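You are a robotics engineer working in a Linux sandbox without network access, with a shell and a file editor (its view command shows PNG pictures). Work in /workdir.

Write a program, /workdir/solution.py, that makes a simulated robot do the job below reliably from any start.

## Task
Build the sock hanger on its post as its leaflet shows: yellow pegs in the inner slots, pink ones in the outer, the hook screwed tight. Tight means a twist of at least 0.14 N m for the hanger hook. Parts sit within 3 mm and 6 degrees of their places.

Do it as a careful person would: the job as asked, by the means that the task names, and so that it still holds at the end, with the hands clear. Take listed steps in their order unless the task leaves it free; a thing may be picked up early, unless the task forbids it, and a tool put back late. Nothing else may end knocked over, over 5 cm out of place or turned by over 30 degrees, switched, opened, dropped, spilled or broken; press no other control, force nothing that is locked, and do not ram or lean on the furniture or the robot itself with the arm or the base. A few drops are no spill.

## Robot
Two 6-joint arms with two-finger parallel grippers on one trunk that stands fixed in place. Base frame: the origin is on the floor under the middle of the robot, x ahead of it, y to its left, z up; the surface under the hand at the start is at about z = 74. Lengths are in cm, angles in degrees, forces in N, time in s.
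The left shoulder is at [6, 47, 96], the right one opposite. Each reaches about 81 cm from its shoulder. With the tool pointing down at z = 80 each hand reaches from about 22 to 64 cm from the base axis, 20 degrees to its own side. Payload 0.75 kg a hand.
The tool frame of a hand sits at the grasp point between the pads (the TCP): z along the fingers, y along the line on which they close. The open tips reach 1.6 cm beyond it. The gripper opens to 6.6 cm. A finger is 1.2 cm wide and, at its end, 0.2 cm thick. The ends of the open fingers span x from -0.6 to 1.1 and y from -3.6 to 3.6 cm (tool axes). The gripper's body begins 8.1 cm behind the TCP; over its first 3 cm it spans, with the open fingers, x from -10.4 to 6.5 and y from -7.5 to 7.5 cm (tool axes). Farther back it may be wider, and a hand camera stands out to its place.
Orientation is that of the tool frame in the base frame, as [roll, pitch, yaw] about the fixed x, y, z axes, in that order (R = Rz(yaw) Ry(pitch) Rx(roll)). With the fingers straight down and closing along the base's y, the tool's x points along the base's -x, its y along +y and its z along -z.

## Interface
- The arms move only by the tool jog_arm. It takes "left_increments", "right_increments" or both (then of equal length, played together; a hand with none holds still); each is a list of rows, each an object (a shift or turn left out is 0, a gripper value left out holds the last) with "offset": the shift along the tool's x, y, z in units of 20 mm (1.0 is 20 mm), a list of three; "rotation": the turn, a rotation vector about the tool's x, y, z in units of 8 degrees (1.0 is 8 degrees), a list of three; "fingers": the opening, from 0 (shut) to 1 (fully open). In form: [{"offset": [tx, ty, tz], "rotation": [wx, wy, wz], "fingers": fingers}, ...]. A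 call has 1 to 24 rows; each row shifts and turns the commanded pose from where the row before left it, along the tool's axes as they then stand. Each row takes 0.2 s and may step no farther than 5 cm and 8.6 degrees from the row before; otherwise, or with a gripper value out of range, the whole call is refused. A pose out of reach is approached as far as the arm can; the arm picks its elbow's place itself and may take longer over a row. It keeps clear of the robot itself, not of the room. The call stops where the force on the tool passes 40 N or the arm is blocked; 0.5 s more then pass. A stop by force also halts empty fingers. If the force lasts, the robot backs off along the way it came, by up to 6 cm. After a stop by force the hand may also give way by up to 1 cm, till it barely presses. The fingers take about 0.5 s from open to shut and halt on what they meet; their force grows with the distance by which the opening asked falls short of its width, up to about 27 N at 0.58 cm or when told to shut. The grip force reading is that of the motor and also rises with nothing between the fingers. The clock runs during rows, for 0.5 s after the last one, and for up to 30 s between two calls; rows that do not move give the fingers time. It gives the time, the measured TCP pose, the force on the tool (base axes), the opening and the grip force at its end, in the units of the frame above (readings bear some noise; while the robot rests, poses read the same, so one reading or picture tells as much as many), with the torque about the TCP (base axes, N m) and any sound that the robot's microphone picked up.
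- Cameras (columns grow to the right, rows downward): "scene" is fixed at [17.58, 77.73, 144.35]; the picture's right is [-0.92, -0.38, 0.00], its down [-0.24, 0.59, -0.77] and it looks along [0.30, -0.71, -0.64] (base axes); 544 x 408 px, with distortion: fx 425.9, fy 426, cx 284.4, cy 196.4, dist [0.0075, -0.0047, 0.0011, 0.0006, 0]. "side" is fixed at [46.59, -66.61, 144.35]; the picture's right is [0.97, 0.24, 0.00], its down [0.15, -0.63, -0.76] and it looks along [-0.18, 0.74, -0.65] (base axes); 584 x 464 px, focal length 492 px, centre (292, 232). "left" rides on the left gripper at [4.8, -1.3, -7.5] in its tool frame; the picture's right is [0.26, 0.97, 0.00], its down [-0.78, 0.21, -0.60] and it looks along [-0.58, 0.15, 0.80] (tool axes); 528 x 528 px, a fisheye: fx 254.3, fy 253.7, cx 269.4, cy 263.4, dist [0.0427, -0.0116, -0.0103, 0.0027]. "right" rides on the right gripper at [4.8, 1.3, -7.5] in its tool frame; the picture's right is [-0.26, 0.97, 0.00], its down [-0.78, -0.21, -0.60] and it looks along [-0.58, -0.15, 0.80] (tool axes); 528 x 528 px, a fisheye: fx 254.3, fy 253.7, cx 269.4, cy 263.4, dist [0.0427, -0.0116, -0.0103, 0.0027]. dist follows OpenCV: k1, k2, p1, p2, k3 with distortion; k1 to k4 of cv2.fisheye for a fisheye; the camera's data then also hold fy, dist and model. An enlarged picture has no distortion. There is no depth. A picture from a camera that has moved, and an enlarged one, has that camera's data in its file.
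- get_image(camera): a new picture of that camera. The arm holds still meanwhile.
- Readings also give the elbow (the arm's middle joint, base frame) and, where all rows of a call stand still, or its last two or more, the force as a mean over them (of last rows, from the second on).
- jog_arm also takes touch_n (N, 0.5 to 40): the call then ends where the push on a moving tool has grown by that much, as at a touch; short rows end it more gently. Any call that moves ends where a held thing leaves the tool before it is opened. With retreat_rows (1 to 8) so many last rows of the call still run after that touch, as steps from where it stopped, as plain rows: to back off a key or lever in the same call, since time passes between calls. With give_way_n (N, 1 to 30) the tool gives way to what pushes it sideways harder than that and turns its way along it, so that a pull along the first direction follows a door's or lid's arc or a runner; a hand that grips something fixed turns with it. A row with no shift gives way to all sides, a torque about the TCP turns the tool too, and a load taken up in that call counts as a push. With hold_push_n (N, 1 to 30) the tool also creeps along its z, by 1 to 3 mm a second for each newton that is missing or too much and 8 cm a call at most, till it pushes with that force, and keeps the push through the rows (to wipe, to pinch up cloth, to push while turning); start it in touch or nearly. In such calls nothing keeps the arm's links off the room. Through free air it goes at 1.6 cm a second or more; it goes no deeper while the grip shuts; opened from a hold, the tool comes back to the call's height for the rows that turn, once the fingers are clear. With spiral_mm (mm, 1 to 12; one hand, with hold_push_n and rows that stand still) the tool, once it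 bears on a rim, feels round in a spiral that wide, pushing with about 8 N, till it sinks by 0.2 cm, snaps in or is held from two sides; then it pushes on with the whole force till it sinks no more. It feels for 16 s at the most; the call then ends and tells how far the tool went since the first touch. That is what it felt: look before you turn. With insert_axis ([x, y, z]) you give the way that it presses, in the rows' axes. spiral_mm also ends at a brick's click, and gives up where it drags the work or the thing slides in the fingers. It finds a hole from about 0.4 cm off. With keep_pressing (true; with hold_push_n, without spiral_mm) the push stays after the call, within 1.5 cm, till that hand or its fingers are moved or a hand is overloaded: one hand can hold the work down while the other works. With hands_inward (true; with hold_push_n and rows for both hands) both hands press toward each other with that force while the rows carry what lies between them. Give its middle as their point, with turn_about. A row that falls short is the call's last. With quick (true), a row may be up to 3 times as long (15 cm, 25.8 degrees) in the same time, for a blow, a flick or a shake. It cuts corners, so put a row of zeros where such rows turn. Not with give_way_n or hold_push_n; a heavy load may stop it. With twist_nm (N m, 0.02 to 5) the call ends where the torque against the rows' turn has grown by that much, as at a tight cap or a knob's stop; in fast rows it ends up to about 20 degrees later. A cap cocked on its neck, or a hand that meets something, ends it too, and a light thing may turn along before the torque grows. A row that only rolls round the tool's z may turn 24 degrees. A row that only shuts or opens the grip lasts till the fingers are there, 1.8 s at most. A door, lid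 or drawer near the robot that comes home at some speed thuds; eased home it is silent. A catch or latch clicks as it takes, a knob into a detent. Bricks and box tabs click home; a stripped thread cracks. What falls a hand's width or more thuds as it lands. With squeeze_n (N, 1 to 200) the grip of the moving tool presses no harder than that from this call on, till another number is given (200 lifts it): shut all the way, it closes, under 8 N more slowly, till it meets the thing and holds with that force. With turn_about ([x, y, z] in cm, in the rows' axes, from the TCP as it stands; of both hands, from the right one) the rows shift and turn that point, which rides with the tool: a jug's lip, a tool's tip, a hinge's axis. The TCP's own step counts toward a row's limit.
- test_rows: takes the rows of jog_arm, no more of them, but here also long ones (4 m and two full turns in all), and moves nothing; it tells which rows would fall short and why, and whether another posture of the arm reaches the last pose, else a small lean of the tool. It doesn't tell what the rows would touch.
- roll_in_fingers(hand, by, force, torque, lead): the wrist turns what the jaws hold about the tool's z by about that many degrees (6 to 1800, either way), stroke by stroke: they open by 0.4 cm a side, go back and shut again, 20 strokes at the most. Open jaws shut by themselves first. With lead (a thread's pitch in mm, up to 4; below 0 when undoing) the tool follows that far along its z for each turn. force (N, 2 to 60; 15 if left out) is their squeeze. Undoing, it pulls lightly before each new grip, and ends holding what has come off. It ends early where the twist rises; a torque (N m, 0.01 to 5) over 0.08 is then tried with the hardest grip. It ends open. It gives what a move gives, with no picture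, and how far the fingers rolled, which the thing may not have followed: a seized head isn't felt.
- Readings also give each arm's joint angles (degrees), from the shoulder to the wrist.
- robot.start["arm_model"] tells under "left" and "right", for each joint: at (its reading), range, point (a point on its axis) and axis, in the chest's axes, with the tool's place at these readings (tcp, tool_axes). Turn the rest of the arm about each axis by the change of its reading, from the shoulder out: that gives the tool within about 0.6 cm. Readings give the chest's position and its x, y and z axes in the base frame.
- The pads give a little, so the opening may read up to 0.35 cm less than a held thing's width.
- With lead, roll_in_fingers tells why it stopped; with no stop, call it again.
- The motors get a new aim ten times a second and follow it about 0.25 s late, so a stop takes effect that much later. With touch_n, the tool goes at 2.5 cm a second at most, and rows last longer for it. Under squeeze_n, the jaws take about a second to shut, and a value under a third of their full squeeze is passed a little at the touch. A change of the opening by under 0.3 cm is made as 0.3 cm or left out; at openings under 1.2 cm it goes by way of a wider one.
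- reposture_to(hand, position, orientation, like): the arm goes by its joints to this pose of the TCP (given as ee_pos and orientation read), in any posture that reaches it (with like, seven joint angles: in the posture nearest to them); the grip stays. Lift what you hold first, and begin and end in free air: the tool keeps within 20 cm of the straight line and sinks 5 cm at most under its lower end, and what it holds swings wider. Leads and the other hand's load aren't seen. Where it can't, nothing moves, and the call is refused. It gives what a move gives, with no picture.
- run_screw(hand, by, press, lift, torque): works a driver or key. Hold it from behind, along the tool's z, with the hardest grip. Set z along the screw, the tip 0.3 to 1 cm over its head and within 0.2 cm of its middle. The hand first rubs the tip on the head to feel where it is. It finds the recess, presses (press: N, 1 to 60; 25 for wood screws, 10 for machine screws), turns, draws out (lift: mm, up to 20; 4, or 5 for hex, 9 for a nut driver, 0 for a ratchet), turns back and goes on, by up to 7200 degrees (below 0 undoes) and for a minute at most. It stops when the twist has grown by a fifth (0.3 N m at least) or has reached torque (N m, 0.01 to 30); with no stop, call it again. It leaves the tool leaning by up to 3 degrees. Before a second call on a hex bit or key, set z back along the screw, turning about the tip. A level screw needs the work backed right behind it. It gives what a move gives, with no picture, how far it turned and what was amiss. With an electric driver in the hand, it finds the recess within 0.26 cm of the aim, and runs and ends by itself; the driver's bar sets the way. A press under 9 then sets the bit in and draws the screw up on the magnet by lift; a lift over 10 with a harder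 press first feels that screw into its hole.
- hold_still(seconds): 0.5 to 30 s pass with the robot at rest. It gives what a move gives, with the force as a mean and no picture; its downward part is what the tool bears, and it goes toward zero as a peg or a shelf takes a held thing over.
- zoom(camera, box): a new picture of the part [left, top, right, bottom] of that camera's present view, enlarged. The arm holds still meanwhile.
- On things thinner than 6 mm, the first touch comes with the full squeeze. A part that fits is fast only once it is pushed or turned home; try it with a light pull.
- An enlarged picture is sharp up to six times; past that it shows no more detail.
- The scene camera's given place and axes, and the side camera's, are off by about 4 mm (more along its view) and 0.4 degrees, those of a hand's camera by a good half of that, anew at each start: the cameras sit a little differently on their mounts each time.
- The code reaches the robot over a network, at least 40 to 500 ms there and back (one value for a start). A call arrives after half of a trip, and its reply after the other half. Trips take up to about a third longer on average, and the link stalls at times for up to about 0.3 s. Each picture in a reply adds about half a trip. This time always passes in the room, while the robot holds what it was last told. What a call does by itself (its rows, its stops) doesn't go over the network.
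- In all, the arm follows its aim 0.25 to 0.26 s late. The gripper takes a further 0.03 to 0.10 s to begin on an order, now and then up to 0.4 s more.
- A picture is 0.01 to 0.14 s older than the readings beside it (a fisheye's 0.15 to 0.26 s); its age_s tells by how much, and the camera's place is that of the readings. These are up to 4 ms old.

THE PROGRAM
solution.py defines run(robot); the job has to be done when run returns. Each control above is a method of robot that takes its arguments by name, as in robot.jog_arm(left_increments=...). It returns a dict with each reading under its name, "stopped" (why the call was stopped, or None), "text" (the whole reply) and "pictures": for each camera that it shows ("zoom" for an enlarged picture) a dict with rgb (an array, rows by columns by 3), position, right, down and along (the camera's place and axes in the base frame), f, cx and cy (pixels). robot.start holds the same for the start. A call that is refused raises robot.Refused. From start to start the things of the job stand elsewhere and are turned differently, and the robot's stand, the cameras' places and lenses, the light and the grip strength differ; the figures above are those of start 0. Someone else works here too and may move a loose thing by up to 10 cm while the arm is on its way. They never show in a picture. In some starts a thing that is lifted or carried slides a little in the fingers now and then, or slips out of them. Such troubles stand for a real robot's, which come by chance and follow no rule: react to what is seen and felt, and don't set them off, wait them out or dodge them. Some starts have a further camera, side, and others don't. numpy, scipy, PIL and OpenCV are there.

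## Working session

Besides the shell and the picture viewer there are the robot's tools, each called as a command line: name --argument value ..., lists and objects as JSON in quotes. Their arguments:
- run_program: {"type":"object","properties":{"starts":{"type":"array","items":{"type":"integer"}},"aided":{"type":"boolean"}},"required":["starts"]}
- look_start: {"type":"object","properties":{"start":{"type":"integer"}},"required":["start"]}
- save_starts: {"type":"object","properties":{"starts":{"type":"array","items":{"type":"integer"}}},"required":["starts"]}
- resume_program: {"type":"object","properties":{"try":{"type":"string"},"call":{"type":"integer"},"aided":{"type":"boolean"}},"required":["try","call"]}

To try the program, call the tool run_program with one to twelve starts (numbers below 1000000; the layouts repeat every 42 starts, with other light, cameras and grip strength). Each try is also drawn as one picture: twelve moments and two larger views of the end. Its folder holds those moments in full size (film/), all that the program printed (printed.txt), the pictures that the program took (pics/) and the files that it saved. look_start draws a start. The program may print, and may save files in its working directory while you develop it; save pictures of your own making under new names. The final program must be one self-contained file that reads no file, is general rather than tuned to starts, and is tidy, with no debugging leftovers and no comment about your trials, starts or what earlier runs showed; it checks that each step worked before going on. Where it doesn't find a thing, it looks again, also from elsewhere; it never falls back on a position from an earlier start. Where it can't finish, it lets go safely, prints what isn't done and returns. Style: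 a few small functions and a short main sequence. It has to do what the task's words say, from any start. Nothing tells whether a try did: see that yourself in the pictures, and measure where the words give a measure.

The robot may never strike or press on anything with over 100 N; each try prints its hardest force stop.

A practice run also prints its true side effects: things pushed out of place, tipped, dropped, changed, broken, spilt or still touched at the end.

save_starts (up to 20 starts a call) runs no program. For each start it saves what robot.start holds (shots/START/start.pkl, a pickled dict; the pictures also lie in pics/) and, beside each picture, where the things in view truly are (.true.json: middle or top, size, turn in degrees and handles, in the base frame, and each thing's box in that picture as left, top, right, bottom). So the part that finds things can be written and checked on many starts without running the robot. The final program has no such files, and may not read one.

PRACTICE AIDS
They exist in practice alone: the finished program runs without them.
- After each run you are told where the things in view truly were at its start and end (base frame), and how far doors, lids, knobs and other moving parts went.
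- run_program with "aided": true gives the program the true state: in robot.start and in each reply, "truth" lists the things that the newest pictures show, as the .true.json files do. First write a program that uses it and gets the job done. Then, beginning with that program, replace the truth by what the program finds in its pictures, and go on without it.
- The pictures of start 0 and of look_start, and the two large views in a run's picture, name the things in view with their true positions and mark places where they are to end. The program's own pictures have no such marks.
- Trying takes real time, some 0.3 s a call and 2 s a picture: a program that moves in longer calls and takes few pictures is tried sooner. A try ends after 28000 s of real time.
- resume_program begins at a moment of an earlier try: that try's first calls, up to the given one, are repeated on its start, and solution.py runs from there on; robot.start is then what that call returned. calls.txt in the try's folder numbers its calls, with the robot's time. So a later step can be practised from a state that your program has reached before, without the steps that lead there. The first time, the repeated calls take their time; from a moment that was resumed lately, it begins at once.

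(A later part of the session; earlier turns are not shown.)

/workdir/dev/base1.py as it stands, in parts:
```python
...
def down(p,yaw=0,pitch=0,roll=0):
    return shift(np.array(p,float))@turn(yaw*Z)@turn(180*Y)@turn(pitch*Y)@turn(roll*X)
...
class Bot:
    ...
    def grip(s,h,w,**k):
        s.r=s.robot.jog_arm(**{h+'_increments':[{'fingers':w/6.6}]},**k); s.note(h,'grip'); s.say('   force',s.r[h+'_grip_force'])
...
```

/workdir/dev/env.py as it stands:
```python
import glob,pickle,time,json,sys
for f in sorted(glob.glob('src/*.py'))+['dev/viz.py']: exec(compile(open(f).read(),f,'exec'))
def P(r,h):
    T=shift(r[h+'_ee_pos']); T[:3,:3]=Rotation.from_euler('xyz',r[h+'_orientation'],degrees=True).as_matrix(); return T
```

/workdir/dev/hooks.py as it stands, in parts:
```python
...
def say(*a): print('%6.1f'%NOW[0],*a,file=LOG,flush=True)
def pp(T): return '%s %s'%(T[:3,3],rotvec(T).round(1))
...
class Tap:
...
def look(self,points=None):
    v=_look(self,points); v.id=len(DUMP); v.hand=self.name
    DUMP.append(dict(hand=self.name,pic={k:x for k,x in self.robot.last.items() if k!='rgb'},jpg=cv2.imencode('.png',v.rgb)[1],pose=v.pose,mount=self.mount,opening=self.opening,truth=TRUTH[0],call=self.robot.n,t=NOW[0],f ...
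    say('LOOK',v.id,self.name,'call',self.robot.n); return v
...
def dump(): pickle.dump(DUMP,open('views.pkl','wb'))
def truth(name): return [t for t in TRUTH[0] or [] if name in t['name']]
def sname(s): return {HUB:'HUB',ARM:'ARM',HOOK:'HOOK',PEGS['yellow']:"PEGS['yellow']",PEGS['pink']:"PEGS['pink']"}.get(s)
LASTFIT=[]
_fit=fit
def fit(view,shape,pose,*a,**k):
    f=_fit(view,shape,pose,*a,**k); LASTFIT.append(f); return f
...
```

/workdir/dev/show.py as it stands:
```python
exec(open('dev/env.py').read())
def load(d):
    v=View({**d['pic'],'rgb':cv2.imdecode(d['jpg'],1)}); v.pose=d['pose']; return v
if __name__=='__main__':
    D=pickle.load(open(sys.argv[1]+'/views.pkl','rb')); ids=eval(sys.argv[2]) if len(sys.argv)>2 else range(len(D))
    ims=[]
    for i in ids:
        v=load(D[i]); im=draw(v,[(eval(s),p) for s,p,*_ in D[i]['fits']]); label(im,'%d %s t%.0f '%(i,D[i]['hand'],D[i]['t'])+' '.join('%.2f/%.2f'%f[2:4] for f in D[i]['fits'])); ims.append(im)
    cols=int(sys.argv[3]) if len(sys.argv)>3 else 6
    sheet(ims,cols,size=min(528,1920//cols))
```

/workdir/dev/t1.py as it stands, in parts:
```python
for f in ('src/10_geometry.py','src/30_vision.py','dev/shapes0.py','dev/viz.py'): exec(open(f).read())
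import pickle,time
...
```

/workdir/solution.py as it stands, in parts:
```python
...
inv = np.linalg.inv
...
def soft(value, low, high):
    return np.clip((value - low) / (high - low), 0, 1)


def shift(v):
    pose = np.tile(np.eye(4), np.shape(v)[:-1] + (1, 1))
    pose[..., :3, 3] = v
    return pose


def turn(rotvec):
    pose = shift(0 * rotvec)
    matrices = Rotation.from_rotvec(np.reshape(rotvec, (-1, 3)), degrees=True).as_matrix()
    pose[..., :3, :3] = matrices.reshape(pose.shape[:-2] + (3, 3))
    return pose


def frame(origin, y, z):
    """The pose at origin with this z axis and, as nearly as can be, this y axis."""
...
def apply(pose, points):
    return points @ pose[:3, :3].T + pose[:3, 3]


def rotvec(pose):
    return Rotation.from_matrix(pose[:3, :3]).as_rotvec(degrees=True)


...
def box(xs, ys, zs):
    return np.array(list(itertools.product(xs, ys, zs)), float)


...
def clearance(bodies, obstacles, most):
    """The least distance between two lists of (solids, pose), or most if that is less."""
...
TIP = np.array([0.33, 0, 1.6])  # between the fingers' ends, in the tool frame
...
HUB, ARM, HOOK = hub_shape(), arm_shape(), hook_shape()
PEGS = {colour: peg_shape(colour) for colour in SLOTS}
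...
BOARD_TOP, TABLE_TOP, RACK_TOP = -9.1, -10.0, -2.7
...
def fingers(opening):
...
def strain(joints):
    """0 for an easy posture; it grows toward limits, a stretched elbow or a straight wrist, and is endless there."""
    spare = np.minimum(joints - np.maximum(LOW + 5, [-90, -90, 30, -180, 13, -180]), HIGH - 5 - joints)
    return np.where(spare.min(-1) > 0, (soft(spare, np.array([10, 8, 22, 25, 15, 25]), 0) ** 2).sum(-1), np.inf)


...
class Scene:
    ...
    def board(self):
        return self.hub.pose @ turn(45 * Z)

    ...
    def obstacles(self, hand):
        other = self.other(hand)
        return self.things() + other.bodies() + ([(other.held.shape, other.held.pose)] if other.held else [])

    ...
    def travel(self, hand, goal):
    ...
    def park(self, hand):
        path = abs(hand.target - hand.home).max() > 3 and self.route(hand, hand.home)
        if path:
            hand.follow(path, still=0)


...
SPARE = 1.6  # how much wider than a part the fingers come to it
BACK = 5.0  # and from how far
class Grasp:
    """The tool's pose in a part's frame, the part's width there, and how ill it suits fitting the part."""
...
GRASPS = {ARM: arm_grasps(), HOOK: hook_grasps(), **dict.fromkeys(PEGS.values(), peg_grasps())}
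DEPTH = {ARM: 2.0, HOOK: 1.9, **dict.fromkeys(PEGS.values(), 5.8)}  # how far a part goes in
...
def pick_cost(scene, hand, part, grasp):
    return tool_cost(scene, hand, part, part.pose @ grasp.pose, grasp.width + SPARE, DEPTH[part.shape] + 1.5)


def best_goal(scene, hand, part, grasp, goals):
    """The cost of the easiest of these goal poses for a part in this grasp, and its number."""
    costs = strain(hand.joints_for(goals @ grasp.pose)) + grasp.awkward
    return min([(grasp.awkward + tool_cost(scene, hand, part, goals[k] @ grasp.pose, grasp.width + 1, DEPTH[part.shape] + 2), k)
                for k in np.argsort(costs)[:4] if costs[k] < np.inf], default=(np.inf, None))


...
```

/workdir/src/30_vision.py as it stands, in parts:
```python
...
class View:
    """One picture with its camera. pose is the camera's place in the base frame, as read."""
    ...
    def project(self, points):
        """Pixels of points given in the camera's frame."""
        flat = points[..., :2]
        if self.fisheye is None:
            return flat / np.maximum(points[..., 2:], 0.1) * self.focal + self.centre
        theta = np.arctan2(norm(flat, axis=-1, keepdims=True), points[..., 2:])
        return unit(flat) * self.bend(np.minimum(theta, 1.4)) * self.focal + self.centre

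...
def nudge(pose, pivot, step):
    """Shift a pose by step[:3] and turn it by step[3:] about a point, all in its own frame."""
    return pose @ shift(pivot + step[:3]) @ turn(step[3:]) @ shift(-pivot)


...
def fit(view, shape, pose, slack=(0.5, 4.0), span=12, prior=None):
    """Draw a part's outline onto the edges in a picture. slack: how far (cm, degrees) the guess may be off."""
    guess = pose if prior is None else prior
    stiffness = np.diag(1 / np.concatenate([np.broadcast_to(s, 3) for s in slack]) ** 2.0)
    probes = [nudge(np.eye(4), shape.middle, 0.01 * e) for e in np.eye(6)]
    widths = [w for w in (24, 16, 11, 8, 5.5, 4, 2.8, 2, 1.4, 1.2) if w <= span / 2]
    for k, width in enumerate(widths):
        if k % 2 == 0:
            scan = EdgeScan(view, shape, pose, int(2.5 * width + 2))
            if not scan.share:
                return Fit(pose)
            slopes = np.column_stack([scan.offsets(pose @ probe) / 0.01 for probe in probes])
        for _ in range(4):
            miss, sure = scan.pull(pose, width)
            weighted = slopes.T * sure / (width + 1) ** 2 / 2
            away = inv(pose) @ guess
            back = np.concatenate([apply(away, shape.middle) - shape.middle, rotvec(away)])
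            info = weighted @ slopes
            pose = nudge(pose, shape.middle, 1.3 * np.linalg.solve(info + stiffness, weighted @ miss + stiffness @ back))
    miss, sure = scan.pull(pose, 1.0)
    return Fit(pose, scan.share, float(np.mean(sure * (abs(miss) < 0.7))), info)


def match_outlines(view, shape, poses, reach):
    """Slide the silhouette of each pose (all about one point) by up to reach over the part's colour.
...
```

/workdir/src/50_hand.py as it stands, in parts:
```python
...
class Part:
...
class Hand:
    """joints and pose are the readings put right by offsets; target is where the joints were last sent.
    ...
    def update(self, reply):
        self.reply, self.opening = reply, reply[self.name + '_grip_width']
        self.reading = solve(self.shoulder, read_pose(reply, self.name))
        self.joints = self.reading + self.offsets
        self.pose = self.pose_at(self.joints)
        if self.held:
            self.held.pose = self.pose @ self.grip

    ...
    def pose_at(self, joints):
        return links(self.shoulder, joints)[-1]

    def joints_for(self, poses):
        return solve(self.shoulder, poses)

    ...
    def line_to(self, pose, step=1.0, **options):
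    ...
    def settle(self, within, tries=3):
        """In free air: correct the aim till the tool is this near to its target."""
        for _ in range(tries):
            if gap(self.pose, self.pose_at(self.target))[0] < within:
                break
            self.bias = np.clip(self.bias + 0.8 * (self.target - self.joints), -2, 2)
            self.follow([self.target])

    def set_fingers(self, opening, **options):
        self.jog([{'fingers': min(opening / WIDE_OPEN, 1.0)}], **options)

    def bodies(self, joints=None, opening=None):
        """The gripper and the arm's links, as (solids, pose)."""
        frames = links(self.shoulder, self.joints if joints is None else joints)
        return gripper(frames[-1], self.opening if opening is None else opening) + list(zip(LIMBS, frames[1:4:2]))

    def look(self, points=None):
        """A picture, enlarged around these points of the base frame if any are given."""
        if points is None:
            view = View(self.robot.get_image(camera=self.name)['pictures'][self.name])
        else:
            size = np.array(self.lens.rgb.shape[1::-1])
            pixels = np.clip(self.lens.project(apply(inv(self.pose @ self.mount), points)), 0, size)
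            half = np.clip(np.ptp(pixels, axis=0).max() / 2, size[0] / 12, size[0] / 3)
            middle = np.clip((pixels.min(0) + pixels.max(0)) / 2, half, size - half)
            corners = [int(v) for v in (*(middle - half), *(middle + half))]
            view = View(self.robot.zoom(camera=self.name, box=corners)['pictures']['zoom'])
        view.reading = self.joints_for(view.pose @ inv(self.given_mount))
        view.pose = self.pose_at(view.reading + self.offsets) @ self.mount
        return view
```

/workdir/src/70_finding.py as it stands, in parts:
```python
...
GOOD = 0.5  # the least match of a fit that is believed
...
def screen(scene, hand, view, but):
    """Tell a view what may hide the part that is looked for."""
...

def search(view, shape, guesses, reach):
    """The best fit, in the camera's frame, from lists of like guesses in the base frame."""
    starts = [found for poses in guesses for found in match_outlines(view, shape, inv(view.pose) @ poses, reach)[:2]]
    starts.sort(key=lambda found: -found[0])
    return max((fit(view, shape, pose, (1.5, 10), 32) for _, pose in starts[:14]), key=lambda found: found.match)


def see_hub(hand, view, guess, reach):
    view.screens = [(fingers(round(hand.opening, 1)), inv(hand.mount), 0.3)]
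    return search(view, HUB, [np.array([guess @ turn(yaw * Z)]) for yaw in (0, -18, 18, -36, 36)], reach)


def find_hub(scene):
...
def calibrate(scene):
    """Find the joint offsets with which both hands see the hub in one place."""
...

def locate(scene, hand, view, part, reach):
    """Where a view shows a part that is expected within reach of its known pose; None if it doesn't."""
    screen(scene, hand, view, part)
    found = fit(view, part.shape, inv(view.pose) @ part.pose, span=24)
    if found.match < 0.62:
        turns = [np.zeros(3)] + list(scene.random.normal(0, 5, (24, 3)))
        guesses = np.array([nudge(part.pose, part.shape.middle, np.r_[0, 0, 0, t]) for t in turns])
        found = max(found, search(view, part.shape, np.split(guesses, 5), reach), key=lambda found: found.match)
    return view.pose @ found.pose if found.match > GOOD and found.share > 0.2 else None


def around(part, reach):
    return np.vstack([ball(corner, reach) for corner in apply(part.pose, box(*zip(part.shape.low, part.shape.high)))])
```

```bash
cd /workdir
python - <<'E'
import re
p='src/50_hand.py'; s=open(p).read()
old=s[s.index("            size = np.array(self.lens"):s.index("            view = View(self.robot.zoom")]
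new='''            local = apply(inv(self.pose @ self.mount), points)
            flat = np.clip(local[:, :2] / np.maximum(local[:, 2:], 0.1), -1.25, 1.25)
            window = (flat.min(0) + flat.max(0)) / 2 + np.clip(np.ptp(flat, axis=0).max() / 2, 0.2, 0.75) * box(
                (-1, 1), (-1, 1), [0])[:, :2]
            pixels = self.lens.project(np.column_stack([window, np.ones(4)]))
            half = abs(pixels - pixels.mean(0)).mean()
            middle = np.clip(pixels.mean(0), half, np.array(self.lens.rgb.shape[1::-1]) - half)
            corners = [int(v) for v in (*(middle - half), *(middle + half))]
'''
s=s.replace(old,new); open(p,'w').write(s)

p='src/30_vision.py'; s=open(p).read()
old=s[s.index("def fit(view"):s.index("    probes = [")]
new='''def fit(view, shape, guess, slack=(0.5, 4.0), span=12, axes=np.eye(3)):
    """Draw a part's outline onto the edges within span pixels.

    slack: how far (cm, degrees) the guess may be off, along and about these axes of the part's frame."""
    pose, basis = guess, np.kron(np.eye(2), axes)
    stiffness = basis / np.concatenate([np.broadcast_to(s, 3) for s in slack]) ** 2.0 @ basis.T
'''
s=s.replace(old,new); open(p,'w').write(s)

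p='src/70_finding.py'; s=open(p).read()
old=s[s.index("def locate("):s.index("def around(")]
new='''def locate(scene, hand, view, part, reach):
    """Where a view shows a part that is expected within reach of its known pose; None if it doesn't."""
    screen(scene, hand, view, part)
    guess, slack, axes = inv(view.pose) @ part.pose, (0.5, 4.0), np.eye(3)
    pivot, turns = part.shape.middle, np.vstack([0 * Z, scene.random.normal(0, 5, (24, 3))])
    if part is hand.held:
        guess, slack, axes = inv(hand.mount) @ hand.grip, ((0.5, 0.15, 0.5), (1, 4, 1)), hand.grip[:3, :3].T
        pivot, turns = apply(inv(hand.grip), TIP), np.linspace(-48, 48, 25)[:, None] * axes[:, 1]
    found = best(fit(view, part.shape, guess, slack, span, axes) for span in (6, 12, 24))
    if found.match < 0.62:
        guesses = np.array([nudge(view.pose @ guess, pivot, np.r_[0, 0, 0, t]) for t in turns])
        found = best([found, search(view, part.shape, guesses[:, None], reach)])
    return view.pose @ found.pose if found.match > GOOD and found.share > 0.2 else None


'''
s=s.replace(old,new)
old=s[s.index("def search("):s.index("def see_hub(")]
new='''def best(fits):
    return max(fits, key=lambda found: found.match)


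def search(view, shape, guesses, reach):
    """The best fit, in the camera's frame, from lists of like guesses in the base frame."""
    starts = [found for poses in guesses for found in match_outlines(view, shape, inv(view.pose) @ poses, reach)[:2]]
    starts.sort(key=lambda found: -found[0])
    return best(fit(view, shape, pose, (1.5, 10), 32) for _, pose in starts[:10])


'''
s=s.replace(old,new); open(p,'w').write(s)
E
cat > src/85_skills.py <<'E'
# ---------------------------------------------------------------- taking, fitting and letting go

ENTRIES = {ARM: [(np.array([2.1 + 0.8 * x, 0.5 * y, -2.0]), np.array([x, y, 0])) for x in (-1, 1) for y in (-1, 1)],
           **dict.fromkeys(PEGS.values(), [(np.array([0, 0.5 * y, -5.8]), np.array([0, y, 0])) for y in (-1, 1)])}


def check_grip(scene, hand, view=None):
    """See how the held part sits in the fingers."""
    part = hand.held
    view = view or hand.look(around(part, 1))
    pose = locate(scene, hand, view, part, 1.5)
    if pose is not None:
        hand.grip = hand.mount @ inv(view.pose) @ pose
        part.pose = hand.pose @ hand.grip
    return pose is not None


def take(scene, hand, part, grasp):
    hand.set_fingers(grasp.width + SPARE)
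    scene.travel(hand, hand.joints_for(part.pose @ grasp.pose @ shift(-BACK * Z)))
    for back, reach in ((1.5, 1.5), (0, 0.6)):
        pose = locate(scene, hand, hand.look(around(part, reach)), part, reach)
        if pose is not None:
            part.pose = pose
        hand.line_to(part.pose @ grasp.pose @ shift(-back * Z))
        hand.settle(0.2)
    hand.set_fingers(0)
    hand.held, hand.grip = part, inv(hand.pose) @ part.pose
    hand.grip = inv(grasp.pose)
    hand.line_to(shift((DEPTH[part.shape] + 1.5) * Z) @ hand.pose_at(hand.target))
    check_grip(scene, hand)


def sight_goal(scene, hand, target, seat):
    """One picture of the held part and of what takes it; gives the part's goal as the hand sees it."""
    view = hand.look(np.vstack([around(hand.held, 0.5), around(target, 0.5)]))
    check_grip(scene, hand, view)
    pose = locate(scene, hand, view, target, 1.0)
    return (target.pose if pose is None else pose) @ seat


def insert(scene, hand, target, seat):
    """Dip a corner of the held part into its hole, draw it to the hole's wall, set it upright and push it down."""
    part, goal = hand.held, target.pose @ seat
    depth = DEPTH[part.shape]

    def tool(entry, lean, aside, height):
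        corner, toward = entry
        tilt = turn(lean * np.array([-11 * toward[1], 8 * toward[0], 0]))
        return goal @ shift(corner + aside * toward + (depth + height) * Z) @ tilt @ shift(-corner) @ inv(hand.grip)

    def cost(entry):
        joints = hand.joints_for(tool(entry, 1, 0, 0.5))
        return strain(joints) + 2 * soft(clearance(hand.bodies(joints), scene.obstacles(hand), 1), 1, 0)

    entry = min(ENTRIES[part.shape], key=cost)
    scene.travel(hand, hand.joints_for(tool(entry, 1, -0.35, 2.5)))
    goal = sight_goal(scene, hand, target, seat)
    hand.line_to(tool(entry, 1, -0.35, 0.7), 0.7)
    hand.settle(0.15, 1)
    goal = sight_goal(scene, hand, target, seat)
    hand.line_to(tool(entry, 1, -0.35, -0.4), 0.3, still=0)
    hand.line_to(tool(entry, 1, 0.3, -0.9), 0.2)
    sight_goal(scene, hand, target, seat)
    hand.line_to(tool(entry, 0, 0.15, -1.3), 0.1)
    goal = sight_goal(scene, hand, target, seat)
    hand.line_to(tool(entry, 0, 0, -depth - 0.7), 0.4)
    return sight_goal(scene, hand, target, seat)


def release(scene, hand, width):
    hand.set_fingers(width + 1)
    hand.held = None
    hand.line_to(hand.pose @ shift(-BACK * Z))
E
cat >> dev/hooks.py <<'E'
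SHAPES={'HUB':HUB,'ARM':ARM,'HOOK':HOOK,"PEGS['yellow']":PEGS['yellow'],"PEGS['pink']":PEGS['pink']}
import io
class _P(pickle.Pickler):
    def persistent_id(s,o):
        if isinstance(o,Shape): return 'S'+sname(o)
        if isinstance(o,Tap): return 'robot'
        if isinstance(o,View): return 'view'
        if isinstance(o,Scene): return None
def _state(o): return o.__dict__
def checkpoint(scene,tag='',**extra):
    r=scene.hands[0].robot; allp=[scene.hub]+scene.parts
    def enc(v):
        if isinstance(v,Part): return ('#part',allp.index(v))
        if isinstance(v,Shape): return ('#shape',sname(v))
        if isinstance(v,Hand): return ('#hand',scene.hands.index(v))
        if isinstance(v,Grasp): return ('#grasp',dict(v.__dict__))
        if isinstance(v,(list,tuple)): return ('#seq',type(v)==list,[enc(x) for x in v])
        if isinstance(v,dict): return ('#dict',[(enc(k),enc(x)) for k,x in v.items()])
        return v
    E=lambda o,skip=():{k:enc(v) for k,v in o.__dict__.items() if k not in skip}
    st=dict(parts=[E(p) for p in allp],hands=[E(h,('robot','lens','reply')) for h in scene.hands],lens=[{k:x for k,x in h.lens.__dict__.items() if k not in('rgb','image','masks','screens')} for h in scene.hands],scene=E(scene,('hands','hub','parts')),extra={k:enc(v) for k,v in extra.items()},n=r.n)
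    pickle.dump(st,open('state_%d.pkl'%r.n,'wb')); say('CHECKPOINT',r.n,tag)
def restore(robot,st):
    scene=Scene.__new__(Scene); robot.n=st['n']; allp=[Part.__new__(Part) for _ in st['parts']]; scene.hands=[Hand.__new__(Hand) for _ in range(2)]
    def dec(v):
        if isinstance(v,tuple) and v and isinstance(v[0],str):
            if v[0]=='#part': return allp[v[1]]
            if v[0]=='#shape': return SHAPES[v[1]]
            if v[0]=='#hand': return scene.hands[v[1]]
            if v[0]=='#grasp': g=Grasp.__new__(Grasp); g.__dict__.update(v[1]); return g
            if v[0]=='#seq': return (list if v[1] else tuple)(dec(x) for x in v[2])
            if v[0]=='#dict': return {dec(k):dec(x) for k,x in v[1]}
        return v
    for o,d in zip(allp+scene.hands+[scene],st['parts']+st['hands']+[st['scene']]): o.__dict__.update({k:dec(v) for k,v in d.items()})
    scene.hub,scene.parts=allp[0],allp[1:]
    for h,l in zip(scene.hands,st['lens']):
        h.robot=robot; h.lens=View.__new__(View); h.lens.__dict__.update(l,rgb=np.zeros((528,528,3),np.uint8)); h.update(robot.start)
    return scene,{k:dec(v) for k,v in st['extra'].items()}
STATE=None
_sight=sight_goal
def sight_goal(scene,hand,target,seat,*a,**k):
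    goal=_sight(scene,hand,target,seat,*a,**k); part=hand.held
    if goal is not None and part:
        rel=inv(goal)@part.pose; c=np.array([2.1,0,-2]) if part.shape is ARM else -DEPTH[part.shape]*Z if part.shape is not HOOK else 0*Z
        say('REL',apply(rel,c)-c,rotvec(rel).round(1),'grip',pp(hand.grip),'goal',goal[:3,3],rotvec(goal@inv(target.pose@seat)).round(1))
    return goal
E
cat > build.py <<'E'
import glob,sys,base64
args=sys.argv[1:]; state=[a for a in args if a.endswith('.pkl')]; args=[a for a in args if a not in state]
src='\n\n'.join(open(f).read() for f in sorted(glob.glob('src/*.py')))
extra=''.join('\n\n'+open('dev/'+f+'.py').read() for f in args)
if state: extra+='\nimport base64\nSTATE=pickle.loads(base64.b64decode(%r))\n'%base64.b64encode(open(state[0],'rb').read())
open('solution.py','w').write(src+extra); compile(src+extra,'solution.py','exec')
E
cat > dev/x10.py <<'E'
def A(c,yaw,tilt): return shift(np.array(c))@turn(yaw*Z)@turn(tilt*Y)@shift(-ARM.middle)
def direct(scene,part,goals):
    out=[]
    for hand in scene.hands:
        for g in GRASPS[part.shape]:
            if g.awkward<9 and (part.shape is not ARM or g.pose[0,0]<0) and (c:=pick_cost(scene,hand,part,g))<np.inf:
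                c2,k=best_goal(scene,hand,part,g,goals)
                if c2<np.inf: out.append((c+c2,hand,g,k))
    say('plans',len(out)); return min(out,key=lambda o:o[0])
def verify(scene,hand,part,target):
    view=hand.look(np.vstack([around(part,0.5),around(target,0.5)])); p=locate(scene,hand,view,part,1.0); t=locate(scene,hand,view,target,1.0)
    if p is not None and t is not None: say('REL seated',pp(inv(t)@p))
def run(robot):
    robot=Tap(robot); scene=Scene(robot)
    try:
        for hand in scene.hands[::-1]: scene.park(hand)
        find_hub(scene); calibrate(scene); say('hub',pp(scene.hub.pose))
        S=shift(scene.hub.pose[:3,3]-[40.2,6,84])
        arms=[Part(ARM,S@A(*a)) for a in(([29.2,35.4,76.8],-90,0),([42.1,14.5,75.5],168,9),([53.8,14,75.5],-101,9))]
        scene.parts+=arms+[Part(ARM,S@A([47.4,27.7,75.8],146,0))]
        scene.parts.append(Part(HOOK,S@shift(np.array([30.7,-19,74.9]))@turn(90*Z)))
        for x,cols in((-0.5,'pink yellow pink yellow'),(7.5,'yellow pink yellow pink')):
            for y,c in zip((-21,-26,-31,-36),cols.split()): scene.parts.append(Part(PEGS[c],scene.board@shift(np.array([x,y,RACK_TOP]))@turn(90*Z)))
        seats=[turn(90*k*Z) for k in range(4)]
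        for part in arms:
            checkpoint(scene)
            c,hand,g,k=direct(scene,part,scene.hub.pose@np.array(seats)); seat=seats.pop(k); say('REL PLAN',c,hand.name,pp(g.pose),pp(seat))
            take(scene,hand,part,g); insert(scene,hand,scene.hub,seat); release(scene,hand,g.width); part.pose=scene.hub.pose@seat; verify(scene,hand,part,scene.hub)
        scene.park(hand); checkpoint(scene)
    except Exception: say(traceback.format_exc()); print('EXC')
    finally: dump()
E
python build.py hooks x10
```

```text
(no output)
```

run_program --starts '[0]' --aided true

```text
start 0: the program ran to its end; ended at 94 s after 57 calls; force stops 0; side effects: none; picture: runs/015_start0/film.png
truly, at the start (base frame, cm): hanger arm middle [53.8, 14.0, 75.5], turned -101.0 degrees; hanger arm middle [42.1, 14.5, 75.5], turned 168.0 degrees; hanger arm middle [47.4, 27.7, 75.8], turned 146.0 degrees; hanger arm middle [29.2, 35.4, 76.8], turned -90.0 degrees; yellow peg middle [47.7, -15.0, 79.0], turned -90.0 degrees; yellow peg middle [47.7, -25.0, 79.0], turned -90.0 degrees; yellow peg middle [39.7, -30.0, 79.0], turned -90.0 degrees; yellow peg middle [39.7, -20.0, 79.0], turned -90.0 degrees; pink peg middle [47.7, -20.0, 79.0], turned -90.0 degrees; pink peg middle [47.7, -30.0, 79.0], turned -90.0 degrees; pink peg middle [39.7, -15.0, 79.0], turned -90.0 degrees; pink peg middle [39.7, -25.0, 79.0], turned -90.0 degrees; hanger hook middle [30.7, -19.0, 80.0], turned -90.0 degrees; hanger hub middle [40.2, 6.0, 83.4], turned -45.0 degrees; sock hanger board middle [40.7, 6.0, 77.8], turned -90.0 degrees
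truly, at the end (base frame, cm): hanger arm middle [53.8, 14.0, 75.5], turned -101.0 degrees; hanger arm middle [42.1, 14.5, 75.5], turned 168.0 degrees; hanger arm middle [47.4, 27.7, 75.8], turned 146.0 degrees; hanger arm middle [46.1, 11.9, 83.4], turned 45.0 degrees; yellow peg middle [47.7, -15.0, 79.0], turned -90.0 degrees; yellow peg middle [47.7, -25.0, 79.0], turned -90.0 degrees; yellow peg middle [39.7, -30.0, 79.0], turned -90.0 degrees; yellow peg middle [39.7, -20.0, 79.0], turned -90.0 degrees; pink peg middle [47.7, -20.0, 79.0], turned -90.0 degrees; pink peg middle [47.7, -30.0, 79.0], turned -90.0 degrees; pink peg middle [39.7, -15.0, 79.0], turned -90.0 degrees; pink peg middle [39.7, -25.0, 79.0], turned -90.0 degrees; hanger hook middle [30.7, -19.0, 80.0], turned -90.0 degrees; hanger hub middle [40.3, 6.1, 83.4], turned -45.0 degrees; sock hanger board middle [40.7, 6.0, 77.8], turned -90.0 degrees; sock hanger leaflet middle [69.0, 11.8, 87.3], turned -93.0 degrees
EXC
```

```bash
cd /workdir && cat > dev/lg.sh <<'E'
#!/bin/bash
# usage: lg.sh RUN pattern [width]
grep -hE "$2" $1/log.txt | sed -e 's/ \+/ /g' -e 's/\[ /[/g' -e 's/ \]/]/g' | cut -c1-${3:-170}
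E
chmod +x dev/lg.sh; dev/lg.sh runs/015_start0 "REL|Error|Trouble|plans|locate" | tail -32; python dev/show.py runs/015_start0 "range(16,23)" 4
```

```text
 58.4 plans 16
 58.4 REL PLAN 0.25000035762786865 left [2.93 0. 1.8] [0. 180. 0.] [0. 0. 0.] [0. 0. 90.]
 63.2 locate ARM n 3 m 0.79 s 0.98 mid [28.8 35.39 76.72] moved [0.17 -0.03 -0.55] [-0. 0.2 0.7] 
 67.7 locate ARM n 3 m 0.76 s 1.00 mid [28.81 35.39 76.72] moved [0.01 -0. -0.01] [-0. -0.2 0.] 
 72.0 locate ARM n 3 m 0.76 s 0.92 mid [29.02 35.37 80.49] moved [0.03 -0.05 -0.02] [0.1 -0.1 0.1] 
 77.5 locate ARM n 13 m 0.60 s 0.71 mid [45.39 12.09 89.88] moved [-0.05 -0.04 0.04] [0.2 -0.5 0.1] 
 77.5 locate HUB n 3 m 0.83 s 0.97 mid [39.65 6.04 84.82] moved [0.02 0.02 -0.01] [-0.3 -0.2 0.] 
 77.5 REL [0.52 -0.34 5.03] [-11. -9.2 0.5] grip [2.92 0. 1.79] [0. 179.5 0.] goal [39.66 6.04 84.47] [-0.3 -0.2 0.]
 81.0 locate ARM n 3 m 0.62 s 0.71 mid [45.25 12.12 87.59] moved [-0.05 0.01 -0.03] [-0.2 -0.2 0.1] 
 81.0 locate HUB n 3 m 0.82 s 0.89 mid [39.62 6.07 84.8] moved [-0.01 0.04 -0.02] [-0.5 -0. 0.] 
 81.0 REL [0.41 -0.28 2.87] [-11.2 -8.6 0.5] grip [2.92 -0.01 1.8] [0.2 179.5 0.3] goal [39.62 6.07 84.45] [-0.5 -0. 0.]
 84.7 locate ARM n 3 m 0.66 s 0.67 mid [44.76 11.99 86.45] moved [-0.04 -0.02 -0.02] [-0.4 0.2 -0.1] 
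 84.7 locate HUB n 3 m 0.79 s 0.84 mid [39.46 6.11 84.87] moved [-0.17 0.09 0.05] [-2.1 -1.1 0.2] 
 84.7 REL [0.03 -0.1 1.74] [-9.6 -8.3 -0.2] grip [2.94 -0.02 1.72] [0.2 179.9 0.4] goal [39.47 6.1 84.52] [-2.1 -1.1 0.2]
 88.7 locate ARM n 3 m 0.67 s 0.63 mid [45.25 11.82 84.56] moved [-0.06 0.01 -0.01] [0. 0.1 -0.] 
 88.7 locate HUB n 3 m 0.81 s 0.79 mid [39.58 6.06 84.79] moved [-0.05 0.03 -0.04] [-0.3 -0. -0.1] 
 88.7 REL [-0.03 -0.08 0.66] [0.2 -0.2 0.3] grip [2.96 -0.02 1.68] [-0.2 -179.9 -0.2] goal [39.58 6.05 84.44] [-0.3 -0. -0.1]
 90.7 locate ARM n 3 m 0.70 s 0.57 mid [45.54 11.75 83.77] moved [-0.05 -0.06 -0.15] [-1.2 1.3 -0.2] 
 90.7 locate HUB n 3 m 0.80 s 0.80 mid [39.79 6.11 84.8] moved [0.15 0.08 -0.03] [-1.1 1.4 -1.7] 
 90.7 REL [-0.03 -0.08 0.07] [-0.6 -0.1 1.1] grip [2.98 -0. 1.58] [0.2 -178.1 0.1] goal [39.78 6.1 84.45] [-1.1 1.4 -1.7]
 93.8 locate ARM n 3 m 0.74 s 0.93 mid [45.43 11.97 83.45] moved [0.09 0.12 -0.53] [-3.9 4.9 0.1] 
 93.8 locate HUB n 3 m 0.84 s 0.76 mid [39.8 6.22 84.88] moved [0.17 0.19 0.06] [-2.1 2. -0.1] 
 93.8 REL seated [0.02 0. 0.29] [-2. 3.2 90.2]
 93.8 plans 0
 c,hand,g,k=direct(scene,part,scene.hub.pose@np.array(seats)); seat=seats.pop(k); say('REL PLAN',c,hand.name,pp(g.pose),pp(seat))
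 say('plans',len(out)); return min(out,key=lambda o:o[0])
ValueError: min() iterable argument is empty
```

View /workdir/a.png

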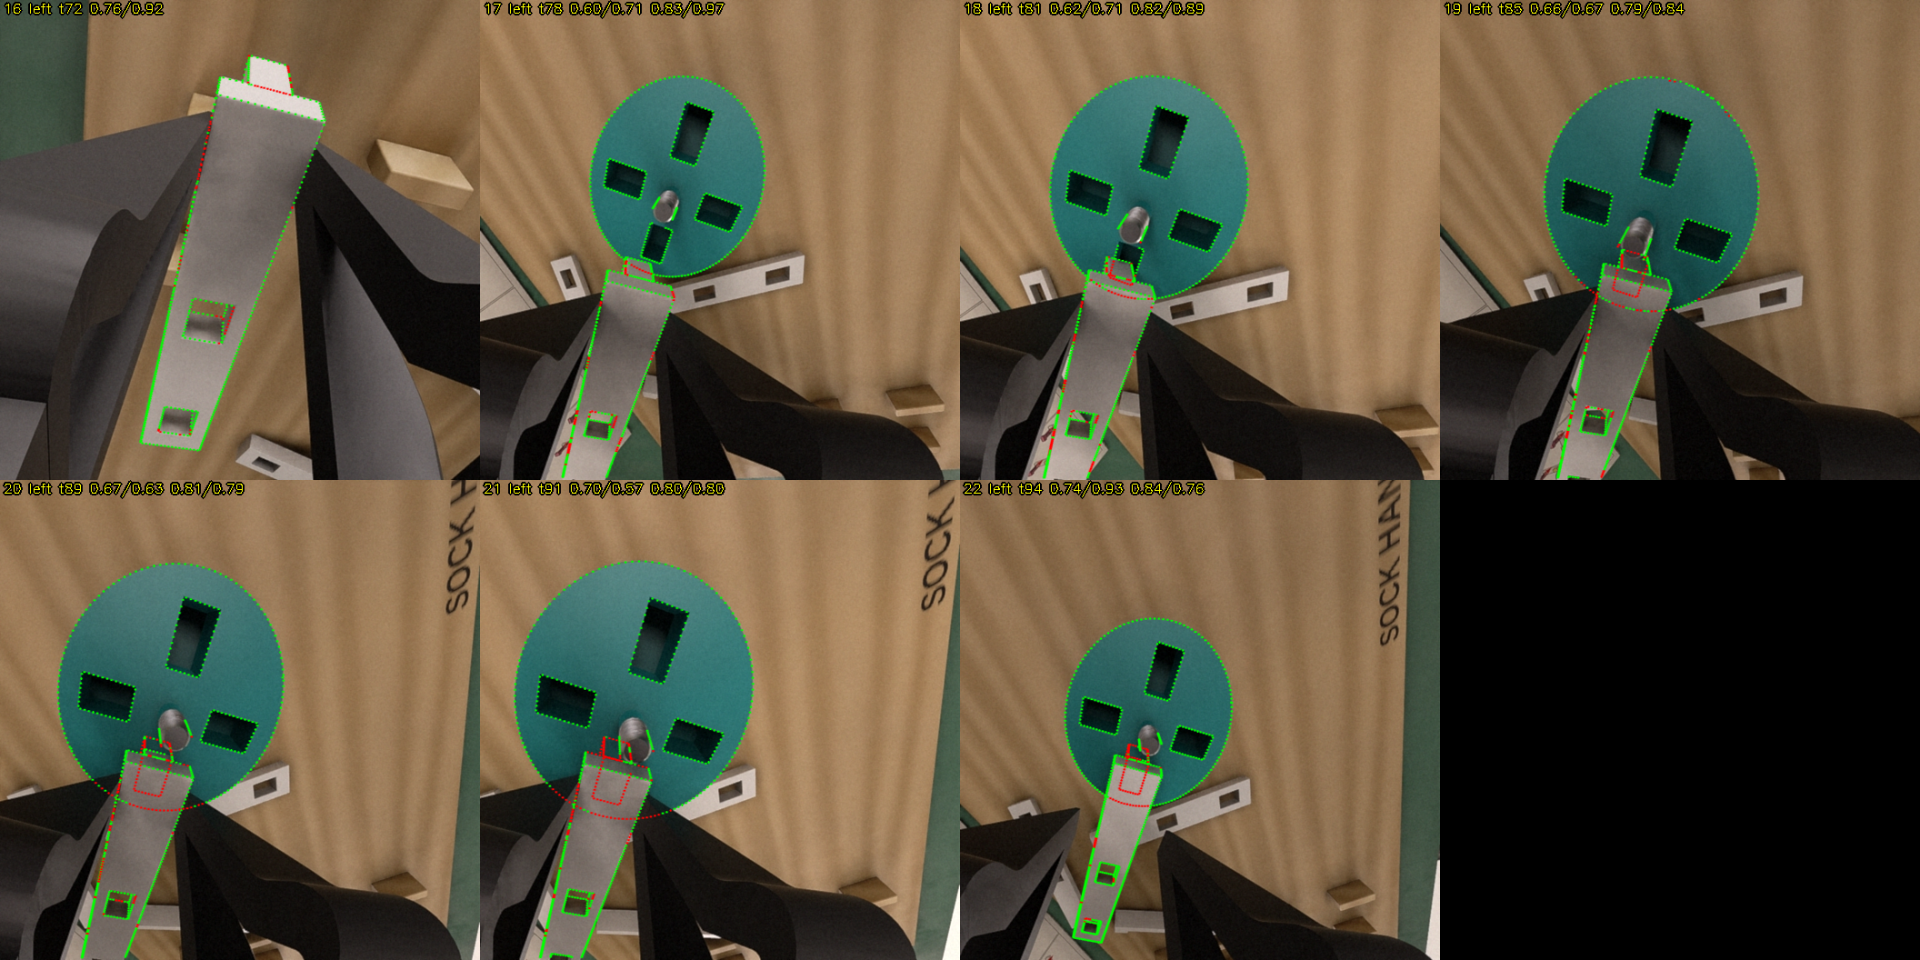

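```bash
cd /workdir
python - <<'E'
s=open('dev/x10.py').read()
head=s[:s.index("def run(")]
open('dev/common.py','w').write(head)
open('dev/x11.py','w').write('''
def run(robot):
    robot=Tap(robot); scene,_=restore(robot,STATE)
    try:
        arms=scene.parts[:4]
        for part,k in ((arms[1],3),(arms[2],2),(arms[0],1)):
            seat=turn(90*k*Z)
            c,hand,g,k=direct(scene,part,scene.hub.pose@np.array([seat])); say('REL PLAN',c,hand.name,pp(g.pose),pp(seat))
            take(scene,hand,part,g); insert(scene,hand,scene.hub,seat); release(scene,hand,g.width); part.pose=scene.hub.pose@seat; verify(scene,hand,part,scene.hub)
        scene.park(hand); checkpoint(scene)
        hook=scene.parts[4]
        seats=[shift(Z)@turn(30*k*Z) for k in range(12)]
        c,hand,g,k=direct(scene,hook,scene.hub.pose@np.array(seats)); say('REL PLAN',c,hand.name,pp(g.pose),pp(seats[k]))
        take(scene,hand,hook,g); checkpoint(scene,seat=seats[k],g=g,hand=hand)
        scene.travel(hand,hand.joints_for(shift(5*Z)@scene.hub.pose@seats[k]@inv(hand.grip)))
        sight_goal(scene,hand,scene.hub,seats[k]); checkpoint(scene,seat=seats[k],g=g,hand=hand)
    except Exception: say(traceback.format_exc()); print('EXC')
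    finally: dump()
''')
E
ls runs/015_start0/*.pkl; python build.py hooks common x11 runs/015_start0/state_32.pkl
```

```text
runs/015_start0/state_31.pkl
runs/015_start0/state_57.pkl
runs/015_start0/views.pklTraceback (most recent call last):
  File "/workdir/build.py", line 5, in <module>
    if state: extra+='\nimport base64\nSTATE=pickle.loads(base64.b64decode(%r))\n'%base64.b64encode(open(state[0],'rb').read())
                                                                                                    ~~~~^^^^^^^^^^^^^^^
FileNotFoundError: [Errno 2] No such file or directory: 'runs/015_start0/state_32.pkl'
```

```bash
cd /workdir && python build.py hooks common x11 runs/015_start0/state_31.pkl; sed -n '1,2p;30,33p' runs/015_start0/calls.txt
```

```text
1 2.0 s jog_arm
2 5.1 s jog_arm
30 53.9 s zoom
31 58.4 s jog_arm
32 60.4 s jog_arm
33 63.2 s jog_arm
```

resume_program --try "runs/015_start0" --call 31 --aided true

```text
start 0: the program ran to its end; ended at 96 s after 27 calls; force stops 0; side effects: none; picture: runs/016_start0/film.png
truly, at the start (base frame, cm): hanger arm middle [53.8, 14.0, 75.5], turned -101.0 degrees; hanger arm middle [42.1, 14.5, 75.5], turned 168.0 degrees; hanger arm middle [47.4, 27.7, 75.8], turned 146.0 degrees; hanger arm middle [29.2, 35.4, 76.8], turned -90.0 degrees; yellow peg middle [47.7, -15.0, 79.0], turned -90.0 degrees; yellow peg middle [47.7, -25.0, 79.0], turned -90.0 degrees; yellow peg middle [39.7, -30.0, 79.0], turned -90.0 degrees; yellow peg middle [39.7, -20.0, 79.0], turned -90.0 degrees; pink peg middle [47.7, -20.0, 79.0], turned -90.0 degrees; pink peg middle [47.7, -30.0, 79.0], turned -90.0 degrees; pink peg middle [39.7, -15.0, 79.0], turned -90.0 degrees; pink peg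 middle [39.7, -25.0, 79.0], turned -90.0 degrees; hanger hook middle [30.7, -19.0, 80.0], turned -90.0 degrees; hanger hub middle [40.2, 6.0, 83.4], turned -45.0 degrees; sock hanger board middle [40.7, 6.0, 77.8], turned -90.0 degrees
truly, at the end (base frame, cm): hanger arm middle [53.8, 14.0, 75.5], turned -101.0 degrees; hanger arm middle [34.3, 0.1, 83.4], turned -135.0 degrees; hanger arm middle [47.4, 27.7, 75.8], turned 146.0 degrees; hanger arm middle [29.2, 35.4, 76.8], turned -90.0 degrees; yellow peg middle [47.7, -15.0, 79.0], turned -90.0 degrees; yellow peg middle [47.7, -25.0, 79.0], turned -90.0 degrees; yellow peg middle [39.7, -30.0, 79.0], turned -90.0 degrees; yellow peg middle [39.7, -20.0, 79.0], turned -90.0 degrees; pink peg middle [47.7, -20.0, 79.0], turned -90.0 degrees; pink peg middle [47.7, -30.0, 79.0], turned -90.0 degrees; pink peg middle [39.7, -15.0, 79.0], turned -90.0 degrees; pink peg middle [39.7, -25.0, 79.0], turned -90.0 degrees; hanger hook middle [30.7, -19.0, 80.0], turned -90.0 degrees; hanger hub middle [40.1, 5.9, 83.4], turned -45.0 degrees; sock hanger board middle [40.7, 6.0, 77.8], turned -90.0 degrees; sock hanger leaflet middle [69.0, 11.8, 87.3], turned -93.0 degrees
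EXC
```

```bash
cd /workdir && dev/lg.sh runs/016_start0 "REL|Error|Trouble|plans" | tail -12
python - <<'E'
s=open('/workdir/dev/common.py').read()
s=s.replace(" and (part.shape is not ARM or g.pose[0,0]<0)","").replace("out.append((c+c2,","out.append((c+c2+(part.shape is ARM and g.pose[0,0]>0),")
open('/workdir/dev/common.py','w').write(s)
p='/workdir/src/85_skills.py'; s=open(p).read()
s=s.replace('''def sight_goal(scene, hand, target, seat):''','''def sight_goal(scene, hand, target, seat, last=None):''').replace("return (target.pose if pose is None else pose) @ seat","return pose @ seat if pose is not None else target.pose @ seat if last is None else last")
s=s.replace('''tool(entry, 1, -0.35, 2.5)))
''','''shift(-3 * tool(entry, 1, 0, 0)[:3, 0] * [1, 1, 0]) @ tool(entry, 1, -0.35, 3)))
''').replace("sight_goal(scene, hand, target, seat)\n","sight_goal(scene, hand, target, seat, goal)\n")
open(p,'w').write(s)
E
python build.py hooks common x11 runs/015_start0/state_31.pkl
```

```text
 0.0 plans 6
 0.0 REL PLAN 0.5441263632989767 left [2.55 0. 1.96] [0. 165. 0.] [0. 0. 0.] [-0. -0. -90.]
 80.6 REL [-0.3 0.22 4.49] [10.9 8.1 0.2] grip [2.94 0.01 1.16] [1.1 -165.2 0.] goal [39.63 6.03 84.46] [-0.1 0.2 -0.]
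 82.5 REL [-0.29 0.26 2.95] [10.8 8.1 0.1] grip [2.95 0. 1.13] [1.1 -165.1 -0.1] goal [39.66 6.02 84.43] [-0.1 0.2 -0.]
 86.3 REL [-0.26 0.15 2.08] [11.4 4.6 0.5] grip [2.95 -0. 1.11] [0.9 -165. -0.4] goal [39.48 5.85 84.48] [2.2 -2.4 -0.]
 90.1 REL [-0.05 -0.07 0.66] [0.4 -0.2 -0.6] grip [2.97 0. 1.09] [1. -164.9 -0.2] goal [39.63 6.02 84.46] [0.1 0. 0.3]
 92.2 REL [-0.11 -0.04 0.09] [0.9 -0.3 -0.] grip [2.99 -0.03 0.98] [0.2 -163.4 -0.2] goal [39.65 5.89 84.45] [1.7 -0.4 1.]
 95.6 REL seated [-0.01 0.12 -0.15] [0. -1.3 -90.2]
 95.6 plans 0
 c,hand,g,k=direct(scene,part,scene.hub.pose@np.array([seat])); say('REL PLAN',c,hand.name,pp(g.pose),pp(seat))
 say('plans',len(out)); return min(out,key=lambda o:o[0])
ValueError: min() iterable argument is empty
```

resume_program --try "runs/015_start0" --call 31 --aided true

```text
start 0: the program ran to its end; ended at 229 s after 102 calls; force stops 0; side effects: hanger hook is still touched; hanger hook does not stay where it was left; picture: runs/017_start0/film.png
truly, at the start (base frame, cm): hanger arm middle [53.8, 14.0, 75.5], turned -101.0 degrees; hanger arm middle [42.1, 14.5, 75.5], turned 168.0 degrees; hanger arm middle [47.4, 27.7, 75.8], turned 146.0 degrees; hanger arm middle [29.2, 35.4, 76.8], turned -90.0 degrees; yellow peg middle [47.7, -15.0, 79.0], turned -90.0 degrees; yellow peg middle [47.7, -25.0, 79.0], turned -90.0 degrees; yellow peg middle [39.7, -30.0, 79.0], turned -90.0 degrees; yellow peg middle [39.7, -20.0, 79.0], turned -90.0 degrees; pink peg middle [47.7, -20.0, 79.0], turned -90.0 degrees; pink peg middle [47.7, -30.0, 79.0], turned -90.0 degrees; pink peg middle [39.7, -15.0, 79.0], turned -90.0 degrees; pink peg middle [39.7, -25.0, 79.0], turned -90.0 degrees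; hanger hook middle [30.7, -19.0, 80.0], turned -90.0 degrees; hanger hub middle [40.2, 6.0, 83.4], turned -45.0 degrees; sock hanger board middle [40.7, 6.0, 77.8], turned -90.0 degrees
truly, at the end (base frame, cm): hanger arm middle [35.7, 9.9, 80.3], turned 138.0 degrees; hanger arm middle [34.4, 0.1, 83.3], turned -135.0 degrees; hanger arm middle [47.4, 27.7, 75.8], turned 146.0 degrees; hanger arm middle [35.8, 41.7, 76.0], turned -106.0 degrees; yellow peg middle [47.7, -15.0, 79.0], turned -90.0 degrees; yellow peg middle [47.7, -25.0, 79.0], turned -90.0 degrees; yellow peg middle [39.7, -30.0, 79.0], turned -90.0 degrees; yellow peg middle [39.7, -20.0, 79.0], turned -90.0 degrees; pink peg middle [47.7, -20.0, 79.0], turned -90.0 degrees; pink peg middle [47.7, -30.0, 79.0], turned -90.0 degrees; pink peg middle [39.7, -15.0, 79.0], turned -90.0 degrees; pink peg middle [39.7, -25.0, 79.0], turned -90.0 degrees; hanger hook middle [40.5, 6.0, 95.9], turned -135.0 degrees; hanger hub middle [40.1, 5.9, 83.4], turned -45.0 degrees; sock hanger board middle [40.7, 6.0, 77.8], turned -90.0 degrees; sock hanger leaflet middle [69.0, 11.8, 87.3], turned -93.0 degrees
```

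```bash
cd /workdir && dev/lg.sh runs/017_start0 "REL|Error|Trouble|plans|CHECK|REJ|stop" | tail -n +10; python - <<'E'
import pickle
D=pickle.load(open('runs/017_start0/views.pkl','rb')); print(len(D))
E
python dev/show.py runs/017_start0 "range(9,31)" 6
```

```text
 97.5 REL PLAN 1.284993098283279 left [2.27 0. 1.8] [180. 0. 0.] [0. 0. 0.] [0. 0. 180.]
 140.3 REL [-2.72 0.34 5.55] [11.7 -8. -0.2] grip [-2.29 0.06 1.68] [179.8 -1.4 -0.6] goal [39.57 5.88 84.44] [0.4 -0.1 -0.3]
 143.9 REL [0.35 0.19 2.69] [13.3 -6.8 -1.] grip [-2.29 0.03 1.65] [179.8 -1. -0.3] goal [39.6 5.85 84.5] [3. -1.4 -0.2]
 147.6 REL [0.01 0.2 2.14] [10.6 -8.5 -0.2] grip [-2.29 0.03 1.65] [179.7 -1. -0.3] goal [39.65 5.85 84.43] [2.6 -1.3 -0.2]
 151.4 REL [-0.61 0.13 2.12] [-2.3 0.3 -0.6] grip [-2.28 0.05 1.63] [179.8 -1. 0.1] goal [39.7 6.03 84.4] [0.5 -0.7 0.5]
 153.4 REL [-0.7 0.11 2.11] [0.6 2.4 -0.3] grip [-2.28 0.05 1.63] [179.8 -0.9 -0.1] goal [39.67 5.98 84.4] [0.2 -1.3 0.7]
 157.0 locate ARM n 13 m 0.32 s 0.65 mid [33.14 10.7 84.53] moved [-0.66 -1.03 0.56] [-3. -13.1 14.8] REJECTED
 157.0 plans 25
 157.0 REL PLAN 0.25000035762786865 left [2.93 0. 1.8] [0. 180. 0.] [0. 0. 0.] [0. 0. 90.]
 164.0 locate ARM n 13 m 0.25 s 1.00 mid [28.33 35.66 78.23] moved [-0.3 0.23 0.95] [18.8 0.6 0.9] REJECTED
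 169.7 locate ARM n 13 m 0.18 s 1.00 mid [28.42 35.93 77.97] moved [-0.21 0.51 0.7] [12.1 1.8 0.6] REJECTED
 176.9 locate ARM n 13 m 0.38 s 0.04 mid [28.96 34.55 80.66] moved [0.11 -0.97 -0.39] [15.9 2.2 1.1] REJECTED
 182.7 locate ARM n 13 m 0.25 s 0.06 mid [47.32 13.92 87.11] moved [-0.1 -0.32 -3.19] [-31.2 30.8 -6.8] REJECTED
 182.7 REL [3.74 -0.23 5.26] [-10.2 -6.7 1.] grip [2.93 0. 1.8] [0. 180. 0.] goal [39.54 5.87 84.5] [0.7 -2. -0.3]
 186.6 locate ARM n 13 m 0.54 s 0.04 mid [45.93 12.67 87.47] moved [0.72 0.9 -0.65] [-9.4 11.4 -4.2] REJECTED
 186.6 REL [0.45 -0.34 3.02] [-12. -8. 0.] grip [2.93 0. 1.8] [0. 180. 0.] goal [39.52 5.87 84.5] [1.5 -1.6 -0.]
 190.8 locate ARM n 13 m 0.36 s 0.09 mid [43.78 11.56 84.42] moved [-0.54 -0.18 -1.93] [-8. 6.8 -2.1] REJECTED
 190.8 REL [-0.27 0.3 1.21] [-10.5 -7.4 -0.1] grip [2.93 0. 1.8] [0. 180. 0.] goal [39.53 5.88 84.47] [1.8 -2.8 0.2]
 194.9 locate ARM n 13 m 0.33 s 0.16 mid [43.67 11.11 84.67] moved [-1.26 -0.37 -0.35] [-11.3 -1.2 0.8] REJECTED
 194.9 REL [-0.36 0.06 0.67] [0.4 0.3 -0.3] grip [2.93 0. 1.8] [0. 180. 0.] goal [39.5 5.9 84.48] [1.7 -2.4 0.]
 197.3 locate ARM n 13 m 0.27 s 0.05 mid [45.46 11.93 83.81] moved [-0.03 -0.02 -0.15] [0.6 -0.7 0.1] REJECTED
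 197.3 REL [0.17 -0.04 -0.27] [-0.4 -5.8 0.1] grip [2.93 0. 1.8] [0. 180. 0.] goal [39.81 6.15 84.46] [-1.9 1.5 0.1]
 205.5 locate ARM n 13 m 0.23 s 0.89 mid [44.53 12.69 82.66] moved [-0.8 0.84 -1.31] [-8.6 8.8 21.4] REJECTED
 209.5 CHECKPOINT 120 
 209.5 plans 45
 209.5 REL PLAN 0.25371459429030524 right [-0.08 0. 10.5] [0. 150. 0.] [0. 0. 1.] [0. 0. 90.]
 223.6 CHECKPOINT 131 
 228.8 REL [1.36 -0.69 5.2] [4.1 10.6 1.1] grip [4.84 0.11 9.08] [-1. -150.1 1.1] goal [39.31 5.87 85.34] [3.8 -10.1 -0.4]
 228.8 CHECKPOINT 133 
31
```

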